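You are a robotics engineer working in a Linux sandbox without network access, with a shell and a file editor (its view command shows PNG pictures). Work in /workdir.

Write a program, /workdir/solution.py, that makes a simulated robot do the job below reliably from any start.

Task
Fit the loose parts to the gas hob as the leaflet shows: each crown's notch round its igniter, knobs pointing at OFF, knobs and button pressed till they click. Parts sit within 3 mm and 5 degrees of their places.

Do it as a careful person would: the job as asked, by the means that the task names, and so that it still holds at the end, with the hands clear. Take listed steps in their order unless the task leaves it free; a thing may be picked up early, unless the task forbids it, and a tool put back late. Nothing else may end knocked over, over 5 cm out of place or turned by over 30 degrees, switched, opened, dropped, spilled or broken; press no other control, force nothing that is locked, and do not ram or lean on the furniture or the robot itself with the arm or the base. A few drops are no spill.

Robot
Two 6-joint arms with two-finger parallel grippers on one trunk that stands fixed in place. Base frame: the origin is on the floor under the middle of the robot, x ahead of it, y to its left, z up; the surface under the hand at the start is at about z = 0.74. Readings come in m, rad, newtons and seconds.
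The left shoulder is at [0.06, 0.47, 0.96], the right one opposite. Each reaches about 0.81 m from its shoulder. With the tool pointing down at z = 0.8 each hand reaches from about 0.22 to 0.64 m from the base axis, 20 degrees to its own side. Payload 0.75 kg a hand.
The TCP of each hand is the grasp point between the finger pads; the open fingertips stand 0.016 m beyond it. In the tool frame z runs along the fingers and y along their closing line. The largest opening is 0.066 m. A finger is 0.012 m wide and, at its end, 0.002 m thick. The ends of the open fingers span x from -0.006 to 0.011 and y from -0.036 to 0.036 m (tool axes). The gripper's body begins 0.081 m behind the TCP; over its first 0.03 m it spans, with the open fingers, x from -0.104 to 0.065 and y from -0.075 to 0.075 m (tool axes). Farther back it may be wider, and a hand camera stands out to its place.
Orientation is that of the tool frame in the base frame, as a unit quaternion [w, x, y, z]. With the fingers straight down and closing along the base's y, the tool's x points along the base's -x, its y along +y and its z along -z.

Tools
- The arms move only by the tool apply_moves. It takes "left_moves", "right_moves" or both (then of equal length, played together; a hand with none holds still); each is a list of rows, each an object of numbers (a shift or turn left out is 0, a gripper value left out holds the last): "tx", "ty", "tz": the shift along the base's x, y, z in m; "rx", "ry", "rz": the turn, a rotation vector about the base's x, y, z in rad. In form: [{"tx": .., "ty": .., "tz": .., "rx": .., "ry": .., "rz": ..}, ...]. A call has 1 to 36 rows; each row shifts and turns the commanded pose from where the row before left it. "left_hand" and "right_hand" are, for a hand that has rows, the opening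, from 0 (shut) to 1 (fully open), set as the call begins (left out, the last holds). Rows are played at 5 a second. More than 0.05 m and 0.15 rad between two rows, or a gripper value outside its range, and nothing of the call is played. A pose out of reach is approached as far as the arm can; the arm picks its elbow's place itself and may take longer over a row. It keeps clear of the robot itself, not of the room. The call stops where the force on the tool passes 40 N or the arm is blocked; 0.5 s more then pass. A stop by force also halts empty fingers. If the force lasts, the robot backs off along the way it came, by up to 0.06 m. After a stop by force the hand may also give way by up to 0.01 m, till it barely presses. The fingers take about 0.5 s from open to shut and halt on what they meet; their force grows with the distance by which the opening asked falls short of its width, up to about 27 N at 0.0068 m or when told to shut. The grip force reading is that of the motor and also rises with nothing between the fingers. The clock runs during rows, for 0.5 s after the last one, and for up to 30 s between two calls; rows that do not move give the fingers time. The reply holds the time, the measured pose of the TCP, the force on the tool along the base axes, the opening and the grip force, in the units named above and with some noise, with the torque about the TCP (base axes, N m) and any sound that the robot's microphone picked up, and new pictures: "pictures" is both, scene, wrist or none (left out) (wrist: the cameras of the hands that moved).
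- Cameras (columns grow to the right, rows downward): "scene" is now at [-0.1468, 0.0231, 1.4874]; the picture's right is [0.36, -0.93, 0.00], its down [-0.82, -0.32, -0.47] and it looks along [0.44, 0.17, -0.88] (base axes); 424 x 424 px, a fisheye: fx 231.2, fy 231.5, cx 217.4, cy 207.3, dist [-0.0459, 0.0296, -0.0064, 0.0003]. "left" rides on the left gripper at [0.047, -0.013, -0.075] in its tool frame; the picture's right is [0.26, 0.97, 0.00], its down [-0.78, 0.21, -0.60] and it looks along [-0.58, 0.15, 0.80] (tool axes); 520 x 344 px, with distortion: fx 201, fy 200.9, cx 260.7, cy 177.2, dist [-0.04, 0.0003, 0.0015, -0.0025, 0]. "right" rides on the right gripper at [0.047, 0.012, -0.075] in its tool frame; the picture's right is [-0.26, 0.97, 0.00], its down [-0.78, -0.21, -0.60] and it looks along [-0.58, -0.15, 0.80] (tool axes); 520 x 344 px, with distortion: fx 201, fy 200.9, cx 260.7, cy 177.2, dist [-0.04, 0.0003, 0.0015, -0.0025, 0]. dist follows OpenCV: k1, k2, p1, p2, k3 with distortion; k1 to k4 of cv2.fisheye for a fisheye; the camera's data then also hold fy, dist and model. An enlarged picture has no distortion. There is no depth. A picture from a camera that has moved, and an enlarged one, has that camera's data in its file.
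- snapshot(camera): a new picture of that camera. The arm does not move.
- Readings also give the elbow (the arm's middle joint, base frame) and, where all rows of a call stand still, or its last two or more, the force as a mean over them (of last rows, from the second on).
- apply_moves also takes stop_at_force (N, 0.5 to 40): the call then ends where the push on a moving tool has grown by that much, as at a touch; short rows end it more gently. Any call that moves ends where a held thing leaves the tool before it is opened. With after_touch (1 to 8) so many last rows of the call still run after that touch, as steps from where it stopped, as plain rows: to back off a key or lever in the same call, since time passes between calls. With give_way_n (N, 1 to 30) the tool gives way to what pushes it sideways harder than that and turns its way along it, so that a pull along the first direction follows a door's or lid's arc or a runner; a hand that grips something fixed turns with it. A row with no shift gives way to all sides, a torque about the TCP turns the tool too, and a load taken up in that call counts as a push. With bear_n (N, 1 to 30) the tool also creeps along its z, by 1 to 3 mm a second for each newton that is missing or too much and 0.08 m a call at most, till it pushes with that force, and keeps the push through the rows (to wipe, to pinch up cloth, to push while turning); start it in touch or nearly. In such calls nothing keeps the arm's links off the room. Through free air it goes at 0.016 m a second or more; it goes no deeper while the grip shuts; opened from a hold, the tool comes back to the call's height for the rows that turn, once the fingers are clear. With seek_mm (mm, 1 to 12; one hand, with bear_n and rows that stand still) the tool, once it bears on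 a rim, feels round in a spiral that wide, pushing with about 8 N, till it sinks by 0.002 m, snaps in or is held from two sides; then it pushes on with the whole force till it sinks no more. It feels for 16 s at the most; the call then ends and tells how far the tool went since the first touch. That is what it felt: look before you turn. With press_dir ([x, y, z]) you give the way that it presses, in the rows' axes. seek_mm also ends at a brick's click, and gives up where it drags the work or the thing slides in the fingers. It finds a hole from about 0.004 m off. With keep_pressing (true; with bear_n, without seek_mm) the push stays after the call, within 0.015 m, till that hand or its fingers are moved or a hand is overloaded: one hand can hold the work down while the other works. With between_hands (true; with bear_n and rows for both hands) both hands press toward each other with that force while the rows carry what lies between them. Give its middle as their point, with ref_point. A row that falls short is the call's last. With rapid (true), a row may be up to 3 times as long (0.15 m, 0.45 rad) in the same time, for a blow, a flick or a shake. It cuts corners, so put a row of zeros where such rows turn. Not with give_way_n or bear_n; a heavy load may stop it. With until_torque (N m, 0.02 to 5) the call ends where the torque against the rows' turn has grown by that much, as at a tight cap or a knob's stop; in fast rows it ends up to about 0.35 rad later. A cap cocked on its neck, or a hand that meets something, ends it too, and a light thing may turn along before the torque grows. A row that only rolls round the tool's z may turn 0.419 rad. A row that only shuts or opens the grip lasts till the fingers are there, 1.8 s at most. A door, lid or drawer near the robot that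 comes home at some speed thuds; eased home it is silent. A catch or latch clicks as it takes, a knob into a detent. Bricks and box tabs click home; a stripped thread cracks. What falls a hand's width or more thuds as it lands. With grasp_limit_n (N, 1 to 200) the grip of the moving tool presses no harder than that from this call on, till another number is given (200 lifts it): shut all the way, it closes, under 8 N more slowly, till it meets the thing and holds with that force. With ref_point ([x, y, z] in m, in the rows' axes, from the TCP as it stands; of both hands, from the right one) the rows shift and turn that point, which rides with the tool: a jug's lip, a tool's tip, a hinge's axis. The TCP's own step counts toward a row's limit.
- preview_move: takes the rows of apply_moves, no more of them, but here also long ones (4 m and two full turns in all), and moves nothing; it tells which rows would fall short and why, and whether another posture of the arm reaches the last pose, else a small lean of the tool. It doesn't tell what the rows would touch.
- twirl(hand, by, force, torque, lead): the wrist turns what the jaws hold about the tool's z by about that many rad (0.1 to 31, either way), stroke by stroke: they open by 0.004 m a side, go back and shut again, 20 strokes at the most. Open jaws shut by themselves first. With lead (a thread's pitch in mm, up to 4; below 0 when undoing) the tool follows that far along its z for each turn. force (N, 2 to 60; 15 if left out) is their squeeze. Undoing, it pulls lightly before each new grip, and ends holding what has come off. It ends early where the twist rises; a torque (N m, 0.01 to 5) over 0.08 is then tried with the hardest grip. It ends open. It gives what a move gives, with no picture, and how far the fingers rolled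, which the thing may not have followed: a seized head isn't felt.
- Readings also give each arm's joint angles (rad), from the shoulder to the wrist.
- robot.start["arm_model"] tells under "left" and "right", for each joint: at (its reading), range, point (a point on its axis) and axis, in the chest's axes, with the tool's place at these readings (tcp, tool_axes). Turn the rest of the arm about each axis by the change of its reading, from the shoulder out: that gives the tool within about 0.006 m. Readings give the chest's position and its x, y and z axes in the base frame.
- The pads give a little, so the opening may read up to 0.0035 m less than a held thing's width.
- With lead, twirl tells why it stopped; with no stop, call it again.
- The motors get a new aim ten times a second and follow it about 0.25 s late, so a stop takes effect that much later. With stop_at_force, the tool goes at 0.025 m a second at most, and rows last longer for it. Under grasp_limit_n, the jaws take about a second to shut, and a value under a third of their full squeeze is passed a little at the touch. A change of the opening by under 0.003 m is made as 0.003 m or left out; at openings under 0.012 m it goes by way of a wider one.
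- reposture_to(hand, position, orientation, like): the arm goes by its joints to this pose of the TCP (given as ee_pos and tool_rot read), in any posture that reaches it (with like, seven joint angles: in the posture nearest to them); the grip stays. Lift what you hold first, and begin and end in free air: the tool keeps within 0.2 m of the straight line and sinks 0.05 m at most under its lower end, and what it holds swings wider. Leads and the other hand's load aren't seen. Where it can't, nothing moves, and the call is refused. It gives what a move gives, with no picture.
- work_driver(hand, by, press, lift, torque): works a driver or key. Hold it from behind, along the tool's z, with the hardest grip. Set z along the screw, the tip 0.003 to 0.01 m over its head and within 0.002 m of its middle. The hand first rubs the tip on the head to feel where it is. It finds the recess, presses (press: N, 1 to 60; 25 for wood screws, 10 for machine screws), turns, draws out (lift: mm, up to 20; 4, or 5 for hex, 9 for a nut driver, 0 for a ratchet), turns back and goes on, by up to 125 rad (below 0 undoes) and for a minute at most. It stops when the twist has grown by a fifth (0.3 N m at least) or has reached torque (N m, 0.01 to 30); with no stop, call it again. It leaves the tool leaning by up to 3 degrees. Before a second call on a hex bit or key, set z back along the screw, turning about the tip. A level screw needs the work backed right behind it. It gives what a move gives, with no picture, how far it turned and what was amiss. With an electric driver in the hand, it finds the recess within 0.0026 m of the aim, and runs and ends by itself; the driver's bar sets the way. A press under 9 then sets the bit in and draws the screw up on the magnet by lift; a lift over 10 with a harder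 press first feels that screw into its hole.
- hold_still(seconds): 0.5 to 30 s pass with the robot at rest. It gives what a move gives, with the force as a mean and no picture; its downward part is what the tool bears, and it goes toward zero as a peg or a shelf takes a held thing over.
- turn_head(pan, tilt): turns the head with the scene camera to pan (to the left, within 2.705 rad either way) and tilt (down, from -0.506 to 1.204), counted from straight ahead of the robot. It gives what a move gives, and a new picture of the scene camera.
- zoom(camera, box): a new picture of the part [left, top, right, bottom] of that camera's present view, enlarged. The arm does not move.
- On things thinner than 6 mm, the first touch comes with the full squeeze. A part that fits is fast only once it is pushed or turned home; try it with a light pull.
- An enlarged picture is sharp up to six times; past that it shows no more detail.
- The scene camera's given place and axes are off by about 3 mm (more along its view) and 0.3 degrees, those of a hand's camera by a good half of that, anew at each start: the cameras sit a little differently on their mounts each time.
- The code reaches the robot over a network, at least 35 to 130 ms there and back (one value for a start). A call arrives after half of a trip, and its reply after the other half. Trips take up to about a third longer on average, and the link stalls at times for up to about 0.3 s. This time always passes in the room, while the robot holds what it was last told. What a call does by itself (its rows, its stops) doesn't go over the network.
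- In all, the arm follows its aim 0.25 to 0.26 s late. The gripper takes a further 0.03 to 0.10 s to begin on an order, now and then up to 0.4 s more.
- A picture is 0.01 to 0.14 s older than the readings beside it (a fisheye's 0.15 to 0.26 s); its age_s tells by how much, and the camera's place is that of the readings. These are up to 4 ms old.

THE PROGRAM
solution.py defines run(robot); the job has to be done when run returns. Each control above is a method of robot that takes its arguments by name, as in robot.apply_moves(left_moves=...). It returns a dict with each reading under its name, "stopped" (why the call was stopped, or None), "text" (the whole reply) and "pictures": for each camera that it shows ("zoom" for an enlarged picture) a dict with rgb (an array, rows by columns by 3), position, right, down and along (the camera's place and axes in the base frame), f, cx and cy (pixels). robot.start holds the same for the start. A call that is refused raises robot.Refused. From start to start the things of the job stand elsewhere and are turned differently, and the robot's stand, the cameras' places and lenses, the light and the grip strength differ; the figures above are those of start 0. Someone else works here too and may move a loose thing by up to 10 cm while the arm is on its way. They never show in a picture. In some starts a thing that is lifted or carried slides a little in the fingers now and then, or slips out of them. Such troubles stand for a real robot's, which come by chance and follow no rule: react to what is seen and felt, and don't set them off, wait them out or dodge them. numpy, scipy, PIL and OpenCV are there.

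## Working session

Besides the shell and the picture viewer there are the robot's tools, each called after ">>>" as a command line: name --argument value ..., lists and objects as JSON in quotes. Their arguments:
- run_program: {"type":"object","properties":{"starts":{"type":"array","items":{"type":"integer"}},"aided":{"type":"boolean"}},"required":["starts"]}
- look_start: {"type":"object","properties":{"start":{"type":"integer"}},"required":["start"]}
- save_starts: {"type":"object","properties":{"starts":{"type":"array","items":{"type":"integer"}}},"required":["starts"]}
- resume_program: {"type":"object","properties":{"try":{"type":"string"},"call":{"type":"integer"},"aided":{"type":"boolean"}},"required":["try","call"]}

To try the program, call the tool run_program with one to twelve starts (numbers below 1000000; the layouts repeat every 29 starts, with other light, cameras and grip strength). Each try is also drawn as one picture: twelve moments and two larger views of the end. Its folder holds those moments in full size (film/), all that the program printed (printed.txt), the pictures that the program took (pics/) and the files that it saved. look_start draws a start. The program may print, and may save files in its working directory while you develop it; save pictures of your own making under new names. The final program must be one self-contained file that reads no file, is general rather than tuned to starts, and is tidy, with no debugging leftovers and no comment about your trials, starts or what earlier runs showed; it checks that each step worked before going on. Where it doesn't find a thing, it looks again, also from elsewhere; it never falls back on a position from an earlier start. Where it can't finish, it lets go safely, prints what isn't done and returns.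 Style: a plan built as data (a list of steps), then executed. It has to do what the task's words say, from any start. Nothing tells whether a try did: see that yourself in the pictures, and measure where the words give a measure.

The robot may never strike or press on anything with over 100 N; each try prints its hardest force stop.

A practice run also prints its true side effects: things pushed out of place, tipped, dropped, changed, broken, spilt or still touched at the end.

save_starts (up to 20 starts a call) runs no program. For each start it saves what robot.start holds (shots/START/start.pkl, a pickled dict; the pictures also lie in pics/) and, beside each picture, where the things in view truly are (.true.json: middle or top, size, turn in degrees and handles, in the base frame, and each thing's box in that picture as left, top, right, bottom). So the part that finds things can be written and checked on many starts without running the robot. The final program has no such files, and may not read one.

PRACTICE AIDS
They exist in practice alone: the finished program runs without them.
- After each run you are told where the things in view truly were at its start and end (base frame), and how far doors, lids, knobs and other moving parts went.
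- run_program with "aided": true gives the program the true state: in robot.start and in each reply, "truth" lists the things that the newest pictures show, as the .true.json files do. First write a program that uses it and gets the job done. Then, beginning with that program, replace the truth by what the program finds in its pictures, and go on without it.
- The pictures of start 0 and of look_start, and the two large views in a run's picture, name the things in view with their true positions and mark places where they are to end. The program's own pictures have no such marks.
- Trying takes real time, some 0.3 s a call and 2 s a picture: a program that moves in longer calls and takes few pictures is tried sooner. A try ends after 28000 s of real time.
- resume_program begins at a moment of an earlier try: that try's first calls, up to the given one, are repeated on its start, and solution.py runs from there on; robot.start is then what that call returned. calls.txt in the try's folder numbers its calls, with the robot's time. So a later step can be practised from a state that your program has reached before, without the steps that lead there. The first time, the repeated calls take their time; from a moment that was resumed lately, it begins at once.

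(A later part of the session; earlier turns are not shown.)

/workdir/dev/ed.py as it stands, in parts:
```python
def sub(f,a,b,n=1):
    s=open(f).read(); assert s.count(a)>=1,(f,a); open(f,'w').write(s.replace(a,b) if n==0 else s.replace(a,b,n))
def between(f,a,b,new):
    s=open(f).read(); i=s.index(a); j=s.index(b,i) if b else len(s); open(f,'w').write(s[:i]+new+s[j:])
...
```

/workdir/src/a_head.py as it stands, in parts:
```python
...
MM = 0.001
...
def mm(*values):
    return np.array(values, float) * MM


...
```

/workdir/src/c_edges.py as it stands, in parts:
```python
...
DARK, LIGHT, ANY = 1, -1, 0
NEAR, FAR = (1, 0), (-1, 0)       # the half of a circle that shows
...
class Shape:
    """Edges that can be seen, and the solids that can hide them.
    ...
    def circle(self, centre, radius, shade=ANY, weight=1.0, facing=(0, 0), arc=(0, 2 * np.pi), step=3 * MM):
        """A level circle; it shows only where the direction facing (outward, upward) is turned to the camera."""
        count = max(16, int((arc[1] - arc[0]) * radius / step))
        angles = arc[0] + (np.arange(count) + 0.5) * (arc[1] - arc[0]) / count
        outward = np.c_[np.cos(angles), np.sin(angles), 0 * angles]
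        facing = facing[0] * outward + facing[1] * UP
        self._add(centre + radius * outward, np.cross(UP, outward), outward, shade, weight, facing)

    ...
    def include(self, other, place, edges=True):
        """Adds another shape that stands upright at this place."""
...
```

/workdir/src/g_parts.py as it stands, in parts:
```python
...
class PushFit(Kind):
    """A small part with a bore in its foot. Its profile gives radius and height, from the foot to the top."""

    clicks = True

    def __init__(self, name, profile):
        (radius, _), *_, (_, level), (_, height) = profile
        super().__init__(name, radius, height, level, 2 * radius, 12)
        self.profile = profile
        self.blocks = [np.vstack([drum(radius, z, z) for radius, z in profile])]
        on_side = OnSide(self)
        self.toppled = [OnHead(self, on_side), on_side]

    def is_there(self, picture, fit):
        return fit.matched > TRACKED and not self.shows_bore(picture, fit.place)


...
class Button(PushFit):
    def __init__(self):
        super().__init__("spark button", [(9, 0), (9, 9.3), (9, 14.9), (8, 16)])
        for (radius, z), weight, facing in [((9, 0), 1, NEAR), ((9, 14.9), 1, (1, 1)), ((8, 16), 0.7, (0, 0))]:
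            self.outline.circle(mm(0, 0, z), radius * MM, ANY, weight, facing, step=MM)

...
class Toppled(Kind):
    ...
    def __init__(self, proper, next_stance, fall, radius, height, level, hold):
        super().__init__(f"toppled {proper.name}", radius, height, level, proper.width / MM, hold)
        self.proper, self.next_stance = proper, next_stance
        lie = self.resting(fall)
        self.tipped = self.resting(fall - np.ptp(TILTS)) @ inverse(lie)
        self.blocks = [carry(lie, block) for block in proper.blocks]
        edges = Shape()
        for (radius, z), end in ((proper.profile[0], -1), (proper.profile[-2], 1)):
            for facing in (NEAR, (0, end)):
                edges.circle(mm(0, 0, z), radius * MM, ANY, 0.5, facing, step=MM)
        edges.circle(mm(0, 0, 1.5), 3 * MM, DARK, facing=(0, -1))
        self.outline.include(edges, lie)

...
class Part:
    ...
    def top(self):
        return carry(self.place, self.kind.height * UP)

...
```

```bash
cd /workdir && cat dev/t32.py; echo ------; cat dev/t31.py; echo ------; cat dev/x_topple.py; echo -----; cat dev/hook.py; echo ----; cat dev/mk.sh dev/ed.py dev/lib.py; nproc
```

```text
exec(open('/workdir/dev/t31.py').read().split('L=[]')[0])
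L=[]
for run,tag,kind,name in [('019_start23','close0',BUTTON,'spark button cap'),('019_start25','close3',KNOB,'hob knob')]:
  st=kind.toppled[1]
  for f in sorted(glob.glob(f'runs/{run}/top_{tag}_*.pkl')):
    d=load(f); p=pic(d); t=[t for t in d['truth'] if t['name']==name and 45<t['tilt']<130][0]
    P=np.array(t['centre'])+(d['hob'][:3,3]-d['thob'])*[1,1,0]; P[2]=TABLE
    h0=20 if kind is BUTTON else -17
    fits=[fit_shape([p],st.outline,*p.expect(pose(P,about_z((h0+a)*DEG)),LOOSE),8) for a in (0,90,180,270)]
    fit=max(fits[::2],key=lambda f:f.matched); W=p.camera@fit.place
    xs=np.arange(-8,8,.1)*MM*(1 if kind is BUTTON else 1.3); r=kind.radius
    eye=inverse(fit.place)[:3,3]; a0=np.arctan2(eye[1],eye[2]-r)
    pts=np.array([[[x,r*np.sin(a),r+r*np.cos(a)] for a in a0+np.linspace(-.6,.6,15)] for x in xs])
    prof=p.sample(p.pixels(carry(fit.place,pts)))[...,0].mean(1); prof=prof-ndimage.gaussian_filter1d(prof,8)
    print(f[-14:],[round(x.matched,2) for x in fits],'head %.0f'%(heading(W)/DEG),'pitch %.1f'%(np.arcsin(W[2,0])/DEG),'z %.1f'%((W[2,3]-TABLE)*1e3),'seam z %.1f depth %.2f'%((xs[np.argmin(prof[15:-15])+15]+kind.height/2)*1e3,prof[15:-15].min()))
    L.append(draw(p,[(st.outline,fit.place,(0,255,0))],.7))
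grid(L,4)
------
exec(open('/workdir/dev/lib.py').read())
def pic(d):
    p=Picture.__new__(Picture); p.__dict__.update(d['pic']); p._blurred={}; p.rgb=d['rgb']
    p.hidden=np.unpackbits(d['pic']['hidden'])[:p.rgb.shape[0]*p.rgb.shape[1]].reshape(p.rgb.shape[:2])>0
    return p
L=[]
for f in sorted(glob.glob('runs/%s*/top_*.pkl'%sys.argv[1])):
    d=load(f); p=pic(d); tag=d['tag']; n=int(tag[-1]); kind=KNOB if n else BUTTON
    name='hob knob' if n else 'spark button cap'
    T=[t for t in d['truth'] if t['name']==name and t['tilt']>45]
    if not T: continue
    off=(d['hob'][:3,3]-d['thob'])*[1,1,0]
    ray=p.camera[:3,:3]@np.r_[(p.size/2-p.centre)/p.focal,1] if not tag.startswith('wide') else p.camera[:3,:3]@np.r_[0,0,1]
    c=p.camera[:3,3]+ray*(0.76-p.camera[2,3])/ray[2]
    t=min(T,key=lambda t:norm(np.array(t['centre'])+off-c)); P=np.array(t['centre'])+off
    floor=TABLE+HOB_HEIGHT*(P[2]>0.78); out=[]; t0=time.time(); items=[]
    for st in [kind,*kind.toppled]:
        for m,part in spot(p,st,np.r_[P[:2],floor]+mm(20,10,0),PATCH if not tag.startswith('close') else 0.05,AFAR):
            near=min(d['truth'],key=lambda t:norm((np.array(t['centre'])+off-part.place[:3,3])[:2])); e=norm((np.array(near['centre'])+off-part.place[:3,3])[:2])
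            if st is kind and near['tilt']<45 and near['name']==name and e<.012: continue
            out.append('%s %.2f %s/%d e%.0f h%.0f'%(type(st).__name__,m,near['name'][-10:],near['tilt'],e*1e3,heading(part.place)/DEG))
            items.append((st.outline,inverse(p.camera)@part.place,(0,255,0)))
    print(f[9:].replace('/top',''),t['tilt'],'%.1fs'%(time.time()-t0),out)
    if t['tilt']<130 and tag.startswith('close'): L.append(draw(p,items,.7))
grid(L,4)
------


def _keep(job, arm, pic, tag):
    pickle.dump(dict(pic=_dump(pic), rgb=pic.rgb, truth=_st['truth'], thob=_st['thob'], hob=job.room.hob, tag=tag), open('top_%s_%d.pkl' % (tag, pic.number), 'wb'))

def _run(robot):
    job = Job(robot); job.survey(); room = job.room
    parts = [p for p in room.parts if p.kind is BUTTON] + [p for p in room.parts if p.kind is KNOB]
    rng = np.random.default_rng(int(room.parts[0].place[0, 3] * 1e5))
    for n, part in enumerate(parts):
        try:
            kind = part.kind; terrain = Terrain(room, without=part)
            job.examine(part)
            on_hob = rng.random() < 0.5
            near = carry(room.hob, [rng.uniform(-.1, .05), rng.uniform(-.2, -.03), 0]) if on_hob else np.array([rng.uniform(.33, .5), room.hob[1, 3] - rng.uniform(.33, .5), TABLE])
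            big = Kind('x', 45, 20, 0, 0, 0)
            spot_ = free_spots(room, big, terrain, [near])[0]
            best = None
            for arm in job.arms:
                pick = grasp_costs(arm, kind, part.place, terrain, kind.approach)[:, 0]
                k = np.argmin(pick)
                tools = np.array([pose(spot_[:3, 3] + (kind.radius + 12 * MM) * UP - tool_rotation(y, 50 * DEG) @ PAD, tool_rotation(y, 50 * DEG)) for y in np.arange(24) * 15 * DEG])
                c = hand_costs(arm, tools, terrain, kind.release) + rng.random(24)
                if best is None or pick[k] + c.min() < best[0]: best = (pick[k] + c.min(), arm, kind.grasps[k, 0], tools[np.argmin(c)])
            cost, arm, grasp, tool = best
            job.take(Leg(arm, part, grasp, spot_, False, cost)); job.lift()
            job.travel(arm, shifted(tool, mm(0, 0, 30))); arm.settle(tool, 2 * MM, 2 * MM)
            job.let_go(arm, kind.approach)
            part.place = spot_; point = spot_[:3, 3]
            for a in job.views(point, 0.25, 2):
                _keep(job, a, a.look(), 'wide%d' % n); _keep(job, a, a.look(square(point, 0.9 * PATCH)), 'patch%d' % n)
            T = [t for t in _st['truth'] if t['name'] == _TN[kind.name][0]]
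            t = min(T, key=lambda t: norm(np.array(t['centre']) - point)); LOG('LIES', t, point)
            point = np.array(t['centre']) - _st['thob'] * [1, 1, 0] + room.hob[:3, 3] * [1, 1, 0]
            part.place = pose(point - kind.height / 2 * UP)
            for slant in (0, 0.6):
                for a in job.views(point, 0.135 + kind.radius, 3, slant):
                    _keep(job, a, a.look(square(point, kind.radius + 0.015)), 'close%d' % n)
        except Trouble as e:
            job.recover() if job.held else None
    # wrist turned over
    job.park(); arm = job.arms[0]
    LOG('joints', job.link.readings['left_joint angles'], arm.joints)
    q = np.array(job.link.readings['left_joint angles']); like = q.copy(); like[4] = 2.9; like[5] = -q[5]; like[6] = q[6] - 2.9
    tool = pose([0.4, 0.47, 1.0], about_x(0.3) @ DOWN); x, y, z, w = Rotation.from_matrix(tool[:3, :3]).as_quat()
    r = job.link.call('reposture_to', hand='left', position=list(tool[:3, 3]), orientation=[w, x, y, z], like=list(like)); LOG(r['text'][:600])
    LOG('joints', job.link.readings['left_joint angles'], arm.joints)
    r = job.link.call('reposture_to', hand='left', position=[0.27, 0.47, 1.08], orientation=[0, 0, 1, 0], like=list(q)); LOG(r['text'][:600])
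    LOG('joints', job.link.readings['left_joint angles'], arm.joints)
-----

# ---- debug hooks (never part of the final program)
import pickle, time, functools, traceback
np.set_printoptions(precision=4, suppress=True, linewidth=200)
_log = open('log.txt', 'w'); _st = dict(n=0, calls=0, pic=0, t0=time.time(), job=None, depth=0, truth=[], thob=None)
def LOG(*a): print('%4d' % _st['calls'], ' ' * _st['depth'], *a, file=_log, flush=True)
def md(g): return '[' + ' '.join('%.1f' % v for v in np.asarray(g) * [1e3, 1e3, 1e3, 57.3, 57.3, 57.3][:len(g)]) + ']'
def _dump(p):
    d = {k: v for k, v in p.__dict__.items() if k not in ('rgb', '_blurred', 'hidden')}; d['hidden'] = np.packbits(p.hidden); return d
def _wrap(owner, name, after=None, before=None):
    f = getattr(owner, name) if not isinstance(owner, dict) else owner.get(name)
    if f is None: return
    def g(*a, **k):
        pre = before(*a, **k) if before else None
        _st['depth'] += 1
        try: r = f(*a, **k)
        except Trouble:
            _st['insettle'] = _st['inpart'] = _st['inspot'] = False; raise
        finally: _st['depth'] -= 1
        if after: after(r, pre, *a, **k)
        return r
    if isinstance(owner, dict): owner[name] = g
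    else: setattr(owner, name, g)
def _note_truth(r):
    t = r.get('truth')
    if t is None: return
    if isinstance(t, dict): t = t.get('things', [x for v in t.values() if isinstance(v, list) for x in v])
    _st['truth'] = t
    for x in t:
        if x['name'] == 'gas hob' and _st['thob'] is None: _st['thob'] = np.array(x['centre'])
def _call(r, pre, self, name, **k):
    _st['calls'] += 1
    if _st['calls'] > _st.get('limit', 1500): raise RuntimeError('call limit')
    if r.get('stopped'): LOG('STOPPED', name, r['stopped'])
    for line in r.get('text', '').split('\n'):
        if any(w in line.lower() for w in ('heard', 'short')): LOG('TEXT', line[:220])
    if name in ('zoom', 'snapshot', 'turn_head'): _note_truth(r)
_wrap(Link, 'call', _call)
_TN = {'small crown': ('small burner crown', -90), 'medium crown': ('medium burner crown', -90), 'small cap': ('small burner cap', 0), 'medium cap': ('medium burner cap', 0), 'pan support': ('pan support', 45), 'knob': ('hob knob', 90), 'spark button': ('spark button cap', 0)}
def _vs(job, part):
    """believed middle (hob frame, z absolute) and its error against the truth"""
    rel = inverse(job.room.hob) @ part.place; mid = carry(rel, part.kind.height / 2 * UP); mid[2] += job.room.hob[2, 3]
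    s = 'at %s yaw %.1f tilt %.1f' % (md(mid), heading(rel) / DEG, lean(rel) / DEG)
    name, off = _TN[part.kind.proper.name]; s = type(part.kind).__name__ + ' ' + s if part.kind.proper is not part.kind else s
    T = [t for t in _st['truth'] if t['name'] == name]
    if not T or _st['thob'] is None: return s
    P = [np.array(t['centre']) - _st['thob'] * [1, 1, 0] for t in T]; k = np.argmin(norm(np.array(P) - mid)); t = T[k]
    dy = wrap(heading(rel) - (t['yaw'] + off) * DEG, part.kind.period) / DEG if part.kind.period else 0
    return s + ' TRUE %s yaw %.0f tilt %.0f ERR %s %.1f' % (md(P[k]), wrap((t['yaw'] + off) * DEG) / DEG, t['tilt'], md(mid - P[k]), dy)
def _pic(r, pre, self, camera, box=None):
    r.number = _st['calls']; r.name = camera if box is None else 'zoom'
_wrap(Link, 'picture', _pic)
_fits = open('fits.pkl', 'wb')
def _sname(shape):
    if shape is HOB_SHAPE: return 'hob'
    for k in KINDS + KNOB.toppled + BUTTON.toppled:
        if shape is k.shape or shape is k.outline: return k.name + ('' if k.proper is k else ' ' + type(k).__name__)
    return 'other'
def _rec(pics, shape, fit, e, c, note=''):
    if not hasattr(pics[0], 'number'): return
    pickle.dump(dict(pics=[_dump(p) for p in pics], shape=_sname(shape), rows=shape.rows if _sname(shape) == 'other' else None, solids=shape.solids, place=fit.place, e=e, c=c, matched=fit.matched, count=fit.count, note=note, call=_st['calls'], truth=_st['truth']), _fits); _fits.flush()
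    R = np.kron(np.eye(2), pics[0].camera[:3, :3])
    LOG('fit', pics[0].number, _sname(shape), 'm%.2f n%.0f' % (fit.matched, fit.count), md(R @ gap(e, fit.place)), note)
def _fs(r, pre, pics, shape, e, c, *a, **k):
    if not _st.get('inpart'): _rec(pics, shape, r, e, c)
_wrap(globals(), 'fit_shape', _fs)
_wrap(globals(), 'fit_under_cap', lambda r, pre, pic, kind, *a: _rec([pic], kind.shape, r, r.place, np.eye(6), 'capped'))
_wrap(Kind, 'turn_by_mark', lambda r, *a: _st.update(mark=r[1]))
def _fp0(*a, **k): _st['inpart'] = True; _st['mark'] = 0
def _fp(r, pre, kind, pic, e, c, *a, **k):
    _st['inpart'] = False
    if not _st.get('inspot') or kind.looks_right(pic, *r): _rec([pic], kind.shape, r[0], e, c, 'mark %.2f' % _st['mark'] + ' spot' * bool(_st.get('inspot')))
_wrap(Kind, 'fit', _fp, _fp0); _wrap(OnSide, 'fit', _fp, _fp0)
_wrap(globals(), 'spot', lambda *a, **k: _st.update(inspot=False), lambda *a, **k: _st.update(inspot=True))
def _mv(r, pre, self, tool, *a, **k):
    LOG('settle' if isinstance(r, bool) else 'line', r if isinstance(r, bool) else '', md(gap(tool, self.tool)), 'F', self.wrench[:3].round(0), 'n', _st['calls'] - pre) if (isinstance(r, bool) or not _st.get('insettle')) else None
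    if isinstance(r, bool): _st['insettle'] = False
def _se0(*a, **k): _st['insettle'] = True; return _st['calls']
_wrap(Arm, 'settle', _mv, _se0); _wrap(Arm, 'line', _mv, lambda *a, **k: _st['calls'])
_wrap(Arm, 'grip', lambda r, pre, self, o, **k: LOG('grip %.1f -> %.1f' % (o * 1e3, self.opening * 1e3), md(gap(pre, self.tool))), lambda self, *a, **k: self.tool)
_wrap(Arm, 'push', lambda r, pre, self, p, f: LOG('push', f, md(gap(pre, self.tool)), self.wrench[:3].round(0)), lambda self, *a, **k: self.tool)
_wrap(Arm, 'feel_for_hole', lambda r, pre, self, *a: LOG('SEEK', md(gap(pre, self.tool)), self.wrench[:3].round(0)), lambda self, *a, **k: self.tool)
def _rel(job, p): return md(np.r_[(inverse(job.room.hob) @ p)[:3, 3], turn_of(p[:3, :3])])
_wrap(Job, 'cross', lambda r, pre, self, arm, goal, *a, **k: LOG('cross', arm.name, goal[:3, 3].round(3), 'miss', md(gap(goal, arm.tool))))
def _leg(self, leg, *a):
    t = leg.part.place @ leg.grasp
    LOG('LEG', leg.arm.name, leg.part.kind.name, 'from', _rel(self, leg.part.place), 'to', _rel(self, leg.goal), 'final' if leg.final else 'relay', 'cost %.1f tilt %.0f' % (leg.cost, np.arccos(min(1, -t[2, 2])) / DEG), 'q', leg.arm.joints_for(t)[0].round(2))
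_wrap(Job, 'approach', None, _leg)
_wrap(Job, 'do', lambda r, pre, self, step: LOG('END', step.name, step in self.done, '%.0fs' % (time.time() - _st['t0'])), lambda self, step: LOG('STEP', step.name))
def _prep(r, pre, self):
    LOG('HOB', self.room.hob[:3, 3], '%.2f' % (heading(self.room.hob) / DEG), _st['thob'], 'leaflet', _rel(self, self.room.leaflet), [(a.errors[:9].round(3), round(a.mount_matched, 2)) for a in self.arms])
    for p in self.room.parts: LOG('part', p.kind.name, _rel(self, p.place), p.turn_known)
_wrap(Job, 'survey', _prep, lambda self: _note_truth(self.link.robot.start))
def _in0(*a, **k): _st['insettle'] = True
def _steer(r, pre, self, point, target, **k):
    _st['insettle'] = False
    LOG('steer', md(carry(self.tool, point) - target), 'dz %.1f' % (1e3 * (target[2] - pre)), 'F', self.wrench[:3].round(0))
_wrap(Arm, 'steer', _steer, lambda self, point, *a, **k: (_in0(), carry(self.tool, point)[2])[1])
_wrap(Job, 'measure', lambda r, pre, self, arm, part, *a, **k: LOG('MEASURE', part.kind.name, r, part.turn_known, _vs(self, part)))
_wrap(Job, 'measure_held', lambda r, pre, self: LOG('HELD', self.held.part.kind.name, 'slid', md(gap(pre, self.held.grip)), _vs(self, self.held.part)), lambda self: self.held.grip)
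_wrap(Job, 'insert', lambda r, pre, self, step, goal: LOG('INSERTED', step.name, r, md(gap(goal, self.held.part.place))))
_wrap(Job, 'remedy', lambda r, pre, self, step, part: LOG('CHECK', step.name, ('ok' if not r else 'press' if r == self.press_home else 'REMEDY'), md(np.r_[step.offset(self.room, part)[0], step.offset(self.room, part)[1:]]), _vs(self, part).partition('TRUE')[2]))
for _n in ('twist', 'press_home', 'put_aside', 'find', 'uncover'): _wrap(Job, _n, None, lambda *a, _n=_n, **k: LOG('ACT', _n))
_wrap(Job, 'adopt', lambda r, pre, self, s, **k: LOG('ADOPT', len(s), 'sightings ->', [(p.kind.name, _rel(self, p.place)) for p in self.room.parts if p not in pre] if not k else len(self.room.parts)), lambda self, *a, **k: list(self.room.parts))
_Tr = Trouble.__init__
def _tr(self, *a): _Tr(self, *a); LOG('TROUBLE', *a)
Trouble.__init__ = _tr
_run = run
def run(robot):
    try: _run(robot)
    except Exception: LOG('CRASH', traceback.format_exc()); raise
    LOG('FINISHED %.0fs' % (time.time() - _st['t0']), 'clock', robot.hold_still(seconds=0.5)['clock'])
----
#!/bin/sh
# mk.sh            -> final solution.py ; mk.sh dbg [extra.py] -> with debug hooks
cd /workdir; cat src/[a-z]_*.py | python3 -c "import sys; open('solution.py','w').write(sys.stdin.read().rstrip()+'\n')"
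if [ "$1" = dbg ]; then cat dev/hook.py $2 >> solution.py; fi
python3 -c "import ast; ast.parse(open('solution.py').read())"
def sub(f,a,b,n=1):
    s=open(f).read(); assert s.count(a)>=1,(f,a); open(f,'w').write(s.replace(a,b) if n==0 else s.replace(a,b,n))
def between(f,a,b,new):
    s=open(f).read(); i=s.index(a); j=s.index(b,i) if b else len(s); open(f,'w').write(s[:i]+new+s[j:])
A,B,C,D,E,F,G,H,I,J,K,L,M=['/workdir/src/'+n+'.py' for n in 'a_head b_picture c_edges d_gripper e_arm f_hob g_parts h_arm i_room j_plan k_move l_find m_job'.split()]
import pickle,glob,sys,time,os
for f in sorted(glob.glob('/workdir/src/[a-z]_*.py')): exec(compile(open(f).read(),f,'exec'))
np.set_printoptions(precision=4,suppress=True,linewidth=170)
def load(f): return pickle.load(open(f,'rb'))
def quat(q): return Rotation.from_quat([q[1],q[2],q[3],q[0]]).as_matrix()
def readpose(r,h): return pose(r[h+'_ee_pos'],quat(r[h+'_tool_rot']))
def draw(pic,items,scale=2,text=None):
    im=cv2.resize(np.ascontiguousarray(pic.rgb[:,:,::-1]),None,fx=scale,fy=scale,interpolation=cv2.INTER_CUBIC)
    im=(255*(im/255.)**0.7).astype(np.uint8)
    m=cv2.resize(pic.hidden.astype(np.uint8),None,fx=scale,fy=scale,interpolation=cv2.INTER_NEAREST)
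    cv2.drawContours(im,cv2.findContours(m,cv2.RETR_LIST,cv2.CHAIN_APPROX_NONE)[0],-1,(255,0,255),1)
    for shape,place,col in items:
        rows=visible_edges(pic,shape,place)
        for u in pic.pixels(carry(place,rows[:,:3])):
            cv2.circle(im,tuple(np.rint(((u+.5)*scale-.5)*16).astype(int)),12,col,-1,cv2.LINE_AA,4)
    if text: cv2.putText(im,text,(3,14),0,.5,(0,255,255),1)
    return im
def grid(L,cols,f='/workdir/view/a.png'):
    h=max(i.shape[0] for i in L); w=max(i.shape[1] for i in L)
    L=[np.pad(i,((0,h-i.shape[0]),(0,w-i.shape[1]),(0,0))) for i in L]
    while len(L)%cols: L.append(L[0]*0)
    cv2.imwrite(f,np.vstack([np.hstack(L[i:i+cols]) for i in range(0,len(L),cols)]))
_mounts={}
def mount_of(run,h):
    if (run,h) not in _mounts:
        s=int(run.rstrip('/').split('start')[-1]); d=load(f'/workdir/shots/{s}/start.pkl'); P=Picture(d['pictures'][h]); e=inverse(P.camera)@readpose(d,h)
        _mounts[run,h]=inverse(fit_shape([P],finger_shape(.066),e,spread(1.5*MM,.15*DEG)).place)
    return _mounts[run,h]
def handpic(run,n,h):
    p=load(f'/workdir/runs/{run}/{n}.pkl'); P=Picture(p); P.read=p['read']; P.tool=readpose(P.read,h); P.mount=mount_of(run,h)
    P.cover(finger_blocks(P.read[h+'_grip_width']),inverse(P.mount)); return P
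def plot(series,w=330,h=230,title='',lines=True):
    im=np.full((h,w,3),255,np.uint8); A=np.vstack([np.c_[x,y] for x,y in series]); lo,hi=A.min(0),A.max(0); hi=np.maximum(hi,lo+1e-9)
    f=lambda p:(int(30+(p[0]-lo[0])/(hi[0]-lo[0])*(w-40)),int(h-18-(p[1]-lo[1])/(hi[1]-lo[1])*(h-36)))
    cv2.line(im,f((lo[0],0)),f((hi[0],0)),(200,200,200)); cv2.line(im,f((0,lo[1])),f((0,hi[1])),(200,200,200))
    for (x,y),c in zip(series,[(200,0,0),(0,0,220),(0,150,0),(150,0,150),(0,150,150),(0,0,0)]*5):
        P=[f(p) for p in zip(x,y)]
        for p in P: cv2.circle(im,p,2,c,-1)
        if lines:
            for a,b in zip(P,P[1:]): cv2.line(im,a,b,c)
    cv2.putText(im,'%s x[%.3g,%.3g] y[%.3g,%.3g]'%(title,lo[0],hi[0],lo[1],hi[1]),(2,12),0,.4,(0,0,0)); return im
def kept(f):
    D,k=load(f); L=[]
    for d in D:
        p=Picture.__new__(Picture); p.__dict__.update(d); L.append(p)
    return L,k
def mmdeg(g): return (g*[1e3,1e3,1e3,57.3,57.3,57.3]).round(1)
2
```

```bash
cd /workdir && sed -i 's/h0=20 if/h0=-70 if/' dev/t32.py && python3 dev/t32.py
```

```text
_close0_62.pkl [np.float64(0.62), np.float64(0.58), np.float64(0.45), np.float64(0.43)] head -71 pitch 0.1 z 0.8 seam z 8.7 depth -0.33
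_close0_64.pkl [np.float64(0.75), np.float64(0.61), np.float64(0.68), np.float64(0.54)] head -71 pitch -0.0 z -1.7 seam z 9.2 depth -0.27
_close0_66.pkl [np.float64(0.62), np.float64(0.6), np.float64(0.53), np.float64(0.53)] head -71 pitch 1.6 z 0.7 seam z 8.6 depth -0.28
_close0_68.pkl [np.float64(0.66), np.float64(0.34), np.float64(0.57), np.float64(0.37)] head -73 pitch -4.5 z -0.7 seam z 8.7 depth -0.31
_close0_70.pkl [np.float64(0.59), np.float64(0.37), np.float64(0.49), np.float64(0.37)] head -71 pitch -2.9 z -3.5 seam z 7.6 depth -0.23
_close0_72.pkl [np.float64(0.63), np.float64(0.42), np.float64(0.64), np.float64(0.45)] head 109 pitch 1.5 z -0.3 seam z 6.1 depth -0.40
close3_196.pkl [np.float64(0.76), np.float64(0.29), np.float64(0.54), np.float64(0.32)] head -15 pitch 2.7 z 1.2 seam z 13.0 depth -0.23
close3_198.pkl [np.float64(0.7), np.float64(0.32), np.float64(0.52), np.float64(0.36)] head -15 pitch 1.1 z 0.5 seam z 12.1 depth -0.24
close3_200.pkl [np.float64(0.81), np.float64(0.33), np.float64(0.57), np.float64(0.2)] head -15 pitch 2.8 z 0.3 seam z 13.0 depth -0.13
close3_202.pkl [np.float64(0.68), np.float64(0.3), np.float64(0.47), np.float64(0.27)] head -15 pitch 2.1 z -1.5 seam z 12.9 depth -0.22
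close3_204.pkl [np.float64(0.78), np.float64(0.28), np.float64(0.52), np.float64(0.33)] head -15 pitch 3.5 z 3.7 seam z 12.8 depth -0.13
close3_206.pkl [np.float64(0.84), np.float64(0.3), np.float64(0.6), np.float64(0.21)] head -15 pitch 2.7 z 0.2 seam z 13.0 depth -0.13
```

View /workdir/view/a.png

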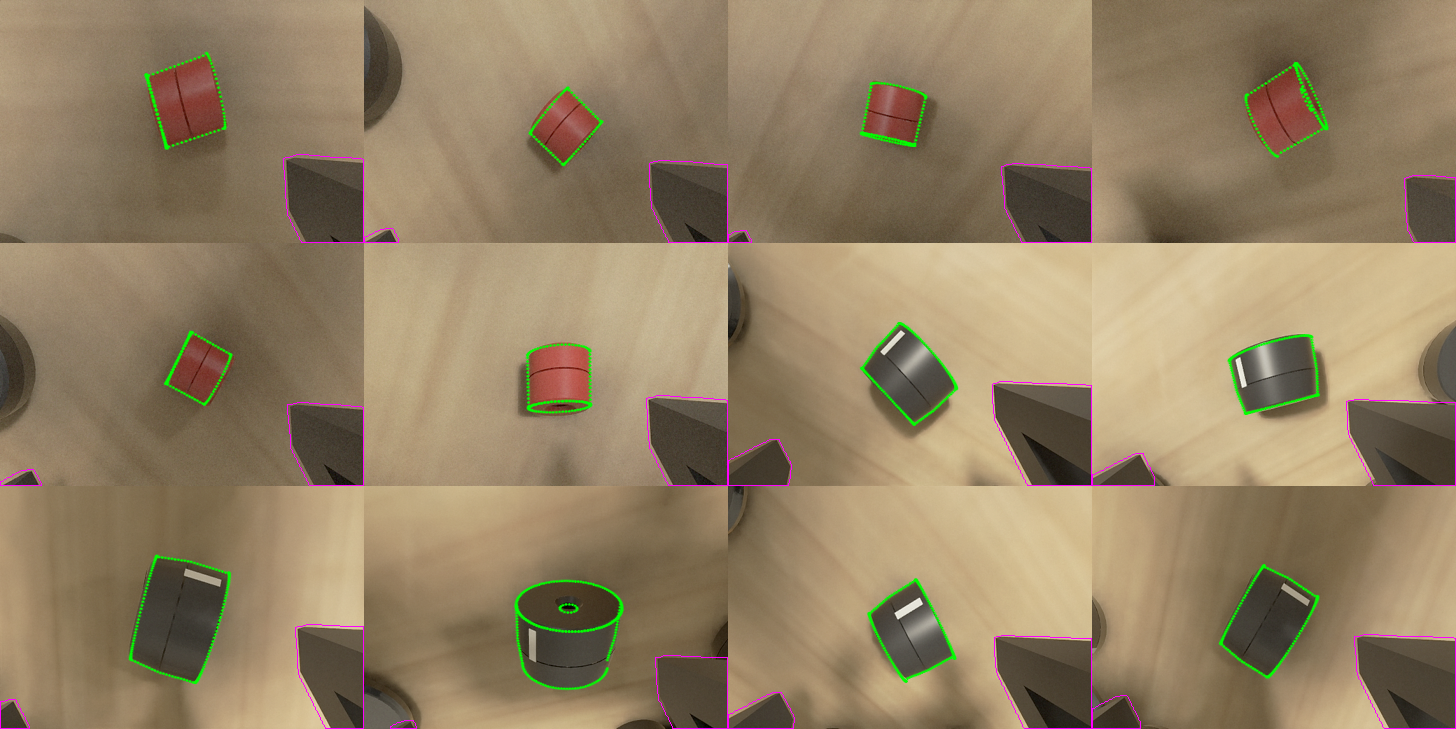

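```bash
cd /workdir && python3 - <<'EOF'
exec(open('dev/ed.py').read())
sub(G,'[(9, 0), (9, 9.3), (9, 14.9), (8, 16)]','[(9, 0), (9, 8.9), (9, 14.9), (8, 16)]')
sub(G,'''        for (radius, z), weight, facing in [((9, 0), 1, NEAR), ((9, 14.9), 1, (1, 1)), ((8, 16), 0.7, (0, 0))]:
''','''        for radius, z, weight, facing in [(9, 0, 1, NEAR), (9, 14.9, 1, (1, 1)), (8, 16, 0.7, (0, 0))]:
''')
sub(G,'''    """A small part with a bore in its foot. Its profile gives radius and height, from the foot to the top."""''',
'''    """A small part with a bore in its foot. Its profile gives radius and height of foot, seam, shoulder and top."""''')
between(G,'''        edges = Shape()
        for (radius, z), end in''','''        self.outline.include(edges, lie)''','''        edges = Shape()
        foot, seam, shoulder, _ = proper.profile
        for (radius, z), facing in [(foot, NEAR), (foot, (0, -1)), (seam, NEAR), (shoulder, NEAR), (shoulder, (0, 1))]:
            edges.circle(mm(0, 0, z), radius * MM, ANY, 0.5, facing, step=MM)
        edges.circle(mm(0, 0, 1.5), 3 * MM, DARK, facing=(0, -1))
''')
EOF
python3 dev/t32.py; python3 dev/t31.py 019 | cut -c1-220
```

```text
_close0_62.pkl [np.float64(0.58), np.float64(0.51), np.float64(0.41), np.float64(0.47)] head -71 pitch 1.7 z -1.8 seam z 9.0 depth -0.32
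_close0_64.pkl [np.float64(0.64), np.float64(0.54), np.float64(0.44), np.float64(0.54)] head -71 pitch -3.0 z 0.9 seam z 8.7 depth -0.28
_close0_66.pkl [np.float64(0.66), np.float64(0.55), np.float64(0.49), np.float64(0.52)] head -71 pitch -1.2 z 0.3 seam z 8.6 depth -0.29
_close0_68.pkl [np.float64(0.65), np.float64(0.33), np.float64(0.51), np.float64(0.44)] head -72 pitch -4.6 z -0.1 seam z 8.7 depth -0.32
_close0_70.pkl [np.float64(0.62), np.float64(0.36), np.float64(0.46), np.float64(0.41)] head -71 pitch 2.4 z -3.0 seam z 9.1 depth -0.21
_close0_72.pkl [np.float64(0.65), np.float64(0.43), np.float64(0.58), np.float64(0.4)] head -72 pitch -5.1 z -0.4 seam z 8.9 depth -0.41
close3_196.pkl [np.float64(0.78), np.float64(0.29), np.float64(0.46), np.float64(0.27)] head -15 pitch 1.9 z -1.6 seam z 12.9 depth -0.23
close3_198.pkl [np.float64(0.75), np.float64(0.29), np.float64(0.41), np.float64(0.31)] head -15 pitch 2.5 z 0.6 seam z 12.9 depth -0.24
close3_200.pkl [np.float64(0.73), np.float64(0.2), np.float64(0.47), np.float64(0.17)] head -15 pitch 1.7 z 0.4 seam z 12.9 depth -0.13
close3_202.pkl [np.float64(0.7), np.float64(0.23), np.float64(0.4), np.float64(0.28)] head -15 pitch 2.1 z -1.6 seam z 12.9 depth -0.23
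close3_204.pkl [np.float64(0.78), np.float64(0.29), np.float64(0.36), np.float64(0.35)] head -15 pitch 2.4 z 1.6 seam z 13.0 depth -0.12
close3_206.pkl [np.float64(0.78), np.float64(0.26), np.float64(0.4), np.float64(0.19)] head -15 pitch 2.5 z -0.6 seam z 12.9 depth -0.13
start22_close2_82.pkl 180 0.8s ['OnHead 0.86 hob knob/180 e4 h0']
start22_close2_84.pkl 180 0.8s ['OnHead 0.75 hob knob/180 e3 h0']
start22_close2_86.pkl 180 0.7s ['OnHead 0.79 hob knob/180 e2 h-0']
start22_close2_88.pkl 180 1.0s ['OnHead 0.80 hob knob/180 e3 h0']
start22_close2_90.pkl 180 1.3s ['OnHead 0.79 hob knob/180 e2 h0']
start22_close2_92.pkl 180 1.0s ['OnHead 0.77 hob knob/180 e4 h0']
start22_close3_122.pkl 180 0.7s ['OnHead 0.85 hob knob/180 e3 h0']
start22_close3_124.pkl 180 0.7s ['OnHead 0.74 hob knob/180 e2 h0']
start22_close3_126.pkl 180 0.8s ['OnHead 0.83 hob knob/180 e2 h-0']
start22_close3_128.pkl 180 1.4s ['OnHead 0.78 hob knob/180 e2 h0']
start22_close3_130.pkl 180 1.2s ['OnHead 0.78 hob knob/180 e1 h-0']
start22_close3_132.pkl 180 1.7s ['OnHead 0.79 hob knob/180 e4 h-0']
start22_patch2_77.pkl 180 2.0s ['OnHead 0.79 hob knob/180 e4 h-0', 'OnSide 0.47 hob knob/0 e6 h80', 'OnSide 0.45 hob knob/180 e11 h28', 'OnSide 0.45 hob knob/180 e8 h111']
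start22_patch2_80.pkl 180 2.0s ['OnHead 0.88 hob knob/180 e3 h0']
start22_patch3_117.pkl 180 2.1s ['OnHead 0.76 hob knob/180 e2 h-0', 'OnHead 0.79 hob knob/180 e2 h0']
start22_patch3_120.pkl 180 1.7s ['OnHead 0.82 hob knob/180 e3 h0', 'OnHead 0.82 hob knob/180 e4 h-0']
start22_wide2_76.pkl 180 2.3s ['OnHead 0.88 hob knob/180 e4 h-0', 'OnSide 0.44 hob knob/0 e3 h-100']
start22_wide2_79.pkl 180 2.1s ['OnHead 0.90 hob knob/180 e3 h0', 'OnSide 0.45 hob knob/180 e8 h88', 'OnSide 0.52 hob knob/0 e10 h69']
start22_wide3_116.pkl 180 2.8s ['OnHead 0.76 hob knob/180 e1 h-0', 'OnHead 0.74 hob knob/180 e2 h0']
start22_wide3_119.pkl 180 2.0s ['OnHead 0.86 hob knob/180 e3 h0', 'OnHead 0.79 hob knob/180 e3 h0', 'OnSide 0.44 hob knob/180 e4 h100', 'OnSide 0.44 hob knob/180 e9 h91']
start23_close0_62.pkl 96 0.4s ['OnSide 0.64 button cap/96 e7 h-71']
start23_close0_64.pkl 96 0.3s ['Button 0.33 button cap/96 e3 h0', 'OnSide 0.68 button cap/96 e5 h-71']
start23_close0_66.pkl 96 0.4s ['Button 0.36 button cap/96 e4 h0', 'OnSide 0.57 button cap/96 e6 h-71']
start23_close0_68.pkl 96 0.6s ['Button 0.32 button cap/96 e10 h0', 'OnSide 0.45 button cap/96 e7 h110']
start23_close0_70.pkl 96 0.4s ['OnSide 0.51 button cap/96 e5 h-71']
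start23_close0_72.pkl 96 0.3s ['Button 0.33 button cap/96 e4 h0', 'OnSide 0.59 button cap/96 e4 h-71']
start23_close1_102.pkl 180 0.1s []
start23_close1_104.pkl 180 0.4s []
start23_close1_106.pkl 180 0.4s []
start23_close1_108.pkl 180 0.1s []
start23_close1_110.pkl 180 0.2s []
start23_close1_112.pkl 180 0.1s []
start23_close2_152.pkl 180 1.1s ['OnHead 0.90 hob knob/180 e3 h-0']
start23_close2_154.pkl 180 1.2s ['OnHead 0.85 hob knob/180 e0 h-0']
start23_close2_156.pkl 180 1.1s ['OnHead 0.80 hob knob/180 e2 h0']
start23_close2_158.pkl 180 1.3s ['OnHead 0.78 hob knob/180 e3 h-0']
start23_close2_160.pkl 180 1.3s ['OnHead 0.76 hob knob/180 e1 h0']
start23_close2_162.pkl 180 1.0s ['OnHead 0.81 hob knob/180 e2 h0']
start23_close3_194.pkl 180 1.1s ['OnHead 0.83 hob knob/180 e3 h-0']
start23_close3_196.pkl 180 0.7s ['OnHead 0.79 hob knob/180 e3 h0']
start23_close3_198.pkl 180 0.7s ['OnHead 0.77 hob knob/180 e1 h-0']
start23_close3_200.pkl 180 1.1s ['OnHead 0.77 hob knob/180 e3 h0']
start23_close3_202.pkl 180 1.1s ['OnHead 0.83 hob knob/180 e1 h0']
start23_close3_204.pkl 180 1.0s ['OnHead 0.73 hob knob/180 e2 h-0']
start23_patch0_57.pkl 96 1.4s ['Button 0.58 button cap/96 e5 h-0', 'OnSide 0.79 button cap/96 e6 h-70']
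start23_patch0_60.pkl 96 1.3s ['Button 0.59 button cap/96 e5 h0', 'OnSide 0.72 button cap/96 e5 h-160']
start23_patch1_100.pkl 180 2.0s ['OnHead 0.74 hob knob/180 e4 h-0', 'OnSide 0.44 hob knob/180 e3 h-10', 'OnSide 0.42 burner cap/0 e25 h-149']
start23_patch1_97.pkl 180 3.2s ['OnHead 0.81 hob knob/180 e3 h-0', 'OnSide 0.54 hob knob/180 e3 h-10']
start23_patch2_147.pkl 180 1.8s ['OnHead 0.83 hob knob/180 e3 h0', 'OnHead 0.49 rner crown/0 e3 h-0', 'OnSide 0.44 hob knob/180 e9 h130', 'OnSide 0.45 hob knob/180 e9 h39']
start23_patch2_150.pkl 180 1.7s ['OnHead 0.89 hob knob/180 e1 h-0', 'OnSide 0.43 hob knob/180 e6 h101']
start23_patch3_189.pkl 180 1.7s ['OnHead 0.82 hob knob/180 e3 h0', 'OnSide 0.48 burner cap/0 e2 h-110']
start23_patch3_192.pkl 180 2.0s ['OnHead 0.80 hob knob/180 e1 h0', 'OnHead 0.80 hob knob/180 e1 h-0', 'OnSide 0.42 hob knob/180 e4 h-19']
start23_wide0_56.pkl 96 1.5s ['Button 0.65 button cap/96 e6 h-0', 'OnSide 0.74 button cap/96 e6 h-70']
start23_wide0_59.pkl 96 1.7s ['Button 0.65 button cap/96 e5 h0', 'OnSide 0.72 button cap/96 e5 h-161']
start23_wide1_96.pkl 180 1.9s ['OnHead 0.86 hob knob/180 e4 h0', 'OnSide 0.43 hob knob/180 e7 h-9', 'OnSide 0.56 hob knob/180 e1 h-11']
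start23_wide1_99.pkl 180 1.9s ['OnHead 0.79 hob knob/180 e4 h-0', 'OnSide 0.47 hob knob/180 e7 h170', 'OnSide 0.48 hob knob/180 e3 h-9', 'OnSide 0.42 burner cap/0 e20 h-10']
start23_wide2_146.pkl 180 2.4s ['OnHead 0.89 hob knob/180 e3 h-0', 'OnSide 0.44 hob knob/180 e9 h129', 'OnSide 0.42 hob knob/180 e7 h-179']
start23_wide2_149.pkl 180 1.8s ['OnHead 0.83 hob knob/180 e1 h-0', 'OnSide 0.46 hob knob/180 e4 h99']
start23_wide3_188.pkl 180 1.8s ['OnHead 0.78 hob knob/180 e4 h-0', 'OnSide 0.50 burner cap/0 e6 h-79', 'OnSide 0.47 burner cap/0 e15 h91']
start23_wide3_191.pkl 180 2.0s ['OnHead 0.74 hob knob/180 e1 h-0', 'OnHead 0.91 hob knob/180 e0 h0', 'OnSide 0.47 hob knob/180 e5 h160', 'OnSide 0.44 hob knob/180 e1 h149', 'OnSide 0.51 hob knob/180 e3 h160', 'OnSide 0.4
start24_close0_63.pkl 180 0.5s ['Button 0.65 button cap/180 e3 h0', 'OnHead 0.58 button cap/180 e3 h0']
start24_close0_65.pkl 180 0.4s ['Button 0.60 button cap/180 e4 h-0', 'OnHead 0.50 button cap/180 e4 h0']
start24_close0_67.pkl 180 0.5s ['Button 0.53 button cap/180 e3 h-0', 'OnHead 0.64 button cap/180 e3 h0']
start24_close0_69.pkl 180 0.4s ['Button 0.67 button cap/180 e1 h-0', 'OnHead 0.65 button cap/180 e2 h-0']
start24_close0_71.pkl 180 0.3s ['Button 0.63 button cap/180 e4 h0', 'OnHead 0.48 button cap/180 e4 h0']
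start24_close0_73.pkl 180 0.6s ['Button 0.61 button cap/180 e2 h0', 'OnHead 0.73 button cap/180 e2 h0']
start24_close1_106.pkl 180 0.9s ['OnHead 0.84 hob knob/180 e2 h-0']
start24_close1_109.pkl 180 0.9s ['OnHead 0.87 hob knob/180 e3 h-0']
start24_close1_111.pkl 180 0.8s ['OnHead 0.75 hob knob/180 e2 h-0']
start24_close1_113.pkl 180 0.8s ['OnHead 0.73 hob knob/180 e2 h-0']
start24_close1_115.pkl 180 0.9s ['OnHead 0.75 hob knob/180 e4 h-0']
start24_close1_117.pkl 180 1.1s ['OnHead 0.69 hob knob/180 e2 h-0']
start24_close2_144.pkl 180 0.7s ['OnHead 0.85 hob knob/180 e2 h0']
start24_close2_146.pkl 180 0.4s ['OnHead 0.82 hob knob/180 e3 h0']
start24_close2_148.pkl 180 0.6s ['OnHead 0.79 hob knob/180 e1 h0']
start24_close2_150.pkl 180 1.1s ['OnHead 0.80 hob knob/180 e4 h-0']
start24_close2_152.pkl 180 1.1s ['OnHead 0.83 hob knob/180 e2 h0']
start24_close2_154.pkl 180 0.8s ['OnHead 0.84 hob knob/180 e2 h0']
start24_patch0_58.pkl 180 1.4s ['Button 0.65 button cap/180 e2 h0', 'OnHead 0.74 button cap/180 e2 h0']
start24_patch0_61.pkl 180 1.8s ['Button 0.78 button cap/180 e3 h0', 'OnHead 0.88 button cap/180 e3 h0', 'OnSide 0.47 button cap/180 e1 h-180']
start24_patch1_103.pkl 180 1.7s ['OnHead 0.65 hob knob/180 e3 h0', 'OnSide 0.44 hob knob/180 e5 h39']
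start24_patch1_99.pkl 180 2.0s ['OnHead 0.49 hob knob/180 e2 h-0']
start24_patch2_139.pkl 180 1.8s ['OnHead 0.79 hob knob/180 e2 h0', 'OnSide 0.58 hob knob/180 e65 h-89']
start24_patch2_142.pkl 180 1.7s ['OnHead 0.75 hob knob/180 e3 h-0', 'OnSide 0.45 hob knob/0 e7 h-69']
start24_wide0_57.pkl 180 1.5s ['Button 0.75 button cap/180 e2 h-0', 'OnHead 0.81 button cap/180 e2 h0', 'OnSide 0.57 button cap/180 e1 h-0']
start24_wide0_60.pkl 180 1.5s ['Button 0.87 button cap/180 e3 h0', 'OnHead 0.89 button cap/180 e4 h0', 'OnSide 0.57 button cap/180 e4 h90']
start24_wide1_102.pkl 180 1.7s ['OnHead 0.71 hob knob/180 e2 h-0', 'OnHead 0.60 rner crown/0 e31 h-0', 'OnSide 0.48 rner crown/0 e26 h-19', 'OnSide 0.46 rner crown/0 e41 h-20']
start24_wide1_98.pkl 180 1.9s ['OnHead 0.67 hob knob/180 e2 h-0', 'OnSide 0.44 hob knob/180 e14 h-50']
start24_wide2_138.pkl 180 1.8s ['OnHead 0.86 hob knob/180 e2 h0', 'OnSide 0.47 hob knob/180 e57 h-90', 'OnSide 0.44 hob knob/0 e7 h-160']
start24_wide2_141.pkl 180 1.6s ['OnHead 0.76 hob knob/180 e4 h0', 'OnSide 0.44 hob knob/0 e6 h110', 'OnSide 0.50 hob knob/0 e5 h81', 'OnSide 0.51 hob knob/180 e55 h89', 'OnSide 0.48 hob knob/0 e33 h89']
start25_close0_69.pkl 180 0.5s ['Button 0.60 button cap/180 e2 h-0', 'OnHead 0.74 button cap/180 e2 h-0']
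start25_close0_72.pkl 180 0.6s ['Button 0.61 button cap/180 e3 h-0', 'OnHead 0.72 button cap/180 e3 h-0']
start25_close0_74.pkl 180 0.6s ['Button 0.69 button cap/180 e0 h0', 'OnHead 0.75 button cap/180 e0 h0']
start25_close0_76.pkl 180 0.7s ['Button 0.68 button cap/180 e2 h0', 'OnHead 0.74 button cap/180 e1 h0']
start25_close0_78.pkl 180 0.4s ['Button 0.66 button cap/180 e3 h0', 'OnHead 0.75 button cap/180 e3 h0']
start25_close0_80.pkl 180 0.9s ['Button 0.67 button cap/180 e1 h-0', 'OnHead 0.81 button cap/180 e1 h-0']
start25_close1_110.pkl 180 1.2s ['OnHead 0.78 hob knob/180 e1 h-0']
start25_close1_112.pkl 180 0.8s ['OnHead 0.72 hob knob/180 e0 h-0']
start25_close1_114.pkl 180 1.2s ['OnHead 0.79 hob knob/180 e2 h-0']
start25_close1_116.pkl 180 1.2s ['OnHead 0.75 hob knob/180 e1 h-0']
start25_close1_118.pkl 180 1.1s ['OnHead 0.73 hob knob/180 e3 h-0']
start25_close1_120.pkl 180 1.0s ['OnHead 0.81 hob knob/180 e1 h-0']
start25_close2_152.pkl 180 1.0s ['OnHead 0.80 hob knob/180 e1 h-0']
start25_close2_154.pkl 180 1.1s ['OnHead 0.81 hob knob/180 e2 h-0']
start25_close2_156.pkl 180 1.1s ['OnHead 0.80 hob knob/180 e0 h0']
start25_close2_158.pkl 180 0.9s ['OnHead 0.73 hob knob/180 e2 h-0']
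start25_close2_160.pkl 180 1.1s ['OnHead 0.82 hob knob/180 e1 h-0']
start25_close2_163.pkl 180 1.0s ['OnHead 0.82 hob knob/180 e1 h0']
start25_close3_196.pkl 87 0.5s ['OnSide 0.64 hob knob/87 e1 h-16']
start25_close3_198.pkl 87 0.6s []
start25_close3_200.pkl 87 0.3s ['OnSide 0.58 hob knob/87 e2 h-16']
start25_close3_202.pkl 87 1.1s []
start25_close3_204.pkl 87 1.2s []
start25_close3_206.pkl 87 0.5s ['OnSide 0.58 hob knob/87 e2 h-17']
start25_patch0_62.pkl 180 1.5s ['Button 0.65 button cap/180 e2 h-0', 'OnHead 0.73 button cap/180 e2 h-0', 'OnSide 0.48 button cap/180 e3 h29']
start25_patch0_66.pkl 180 1.3s ['Button 0.73 button cap/180 e4 h0', 'OnHead 0.93 button cap/180 e4 h-0', 'OnSide 0.46 button cap/180 e5 h-60']
start25_patch1_105.pkl 180 1.9s ['OnHead 0.87 hob knob/180 e1 h0']
start25_patch1_108.pkl 180 1.8s ['OnHead 0.73 hob knob/180 e0 h-0']
start25_patch2_147.pkl 180 1.7s ['OnHead 0.83 hob knob/180 e1 h-0', 'OnHead 0.82 hob knob/180 e2 h-0']
start25_patch2_150.pkl 180 1.7s ['OnHead 0.82 hob knob/180 e0 h-0']
start25_patch3_191.pkl 87 1.7s ['OnHead 0.84 hob knob/180 e0 h0', 'OnHead 0.84 hob knob/180 e1 h0', 'OnSide 0.58 hob knob/87 e1 h-20', 'OnSide 0.44 hob knob/87 e11 h-19', 'OnSide 0.55 hob knob/87 e109 h81', 'OnSide 0.44 
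start25_patch3_194.pkl 87 1.7s ['OnHead 0.85 hob knob/180 e2 h0', 'OnHead 0.88 hob knob/180 e1 h0', 'OnSide 0.78 hob knob/87 e2 h-13']
start25_wide0_61.pkl 180 1.3s ['Button 0.77 button cap/180 e2 h0', 'OnHead 0.80 button cap/180 e2 h0', 'OnSide 0.62 button cap/180 e3 h21', 'OnSide 0.47 button cap/180 e10 h10']
start25_wide0_65.pkl 180 1.6s ['Button 0.86 button cap/180 e4 h-0', 'OnHead 0.90 button cap/180 e4 h0', 'OnSide 0.50 button cap/180 e6 h0']
start25_wide1_104.pkl 180 2.7s ['OnHead 0.72 hob knob/180 e1 h-0']
start25_wide1_107.pkl 180 2.3s ['OnHead 0.79 hob knob/180 e0 h0', 'OnSide 0.43 burner cap/0 e10 h-1']
start25_wide2_146.pkl 180 2.1s ['OnHead 0.79 hob knob/180 e2 h-0', 'OnHead 0.84 hob knob/180 e1 h-0', 'OnSide 0.45 hob knob/180 e4 h-150', 'OnSide 0.48 hob knob/180 e3 h-70', 'OnSide 0.43 hob knob/180 e2 h161']
start25_wide2_149.pkl 180 3.2s ['OnHead 0.74 hob knob/180 e0 h0', 'OnSide 0.43 hob knob/180 e5 h-160', 'OnSide 0.52 hob knob/0 e10 h150']
start25_wide3_190.pkl 180 2.1s ['OnHead 0.73 hob knob/180 e0 h0', 'OnHead 0.71 hob knob/180 e1 h0', 'OnSide 0.64 hob knob/87 e1 h-11', 'OnSide 0.45 hob knob/180 e5 h-72', 'OnSide 0.44 hob knob/180 e10 h10']
start25_wide3_193.pkl 180 2.0s ['OnHead 0.82 hob knob/180 e2 h0', 'OnHead 0.66 hob knob/180 e2 h0', 'OnSide 0.72 hob knob/87 e0 h-15']
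```

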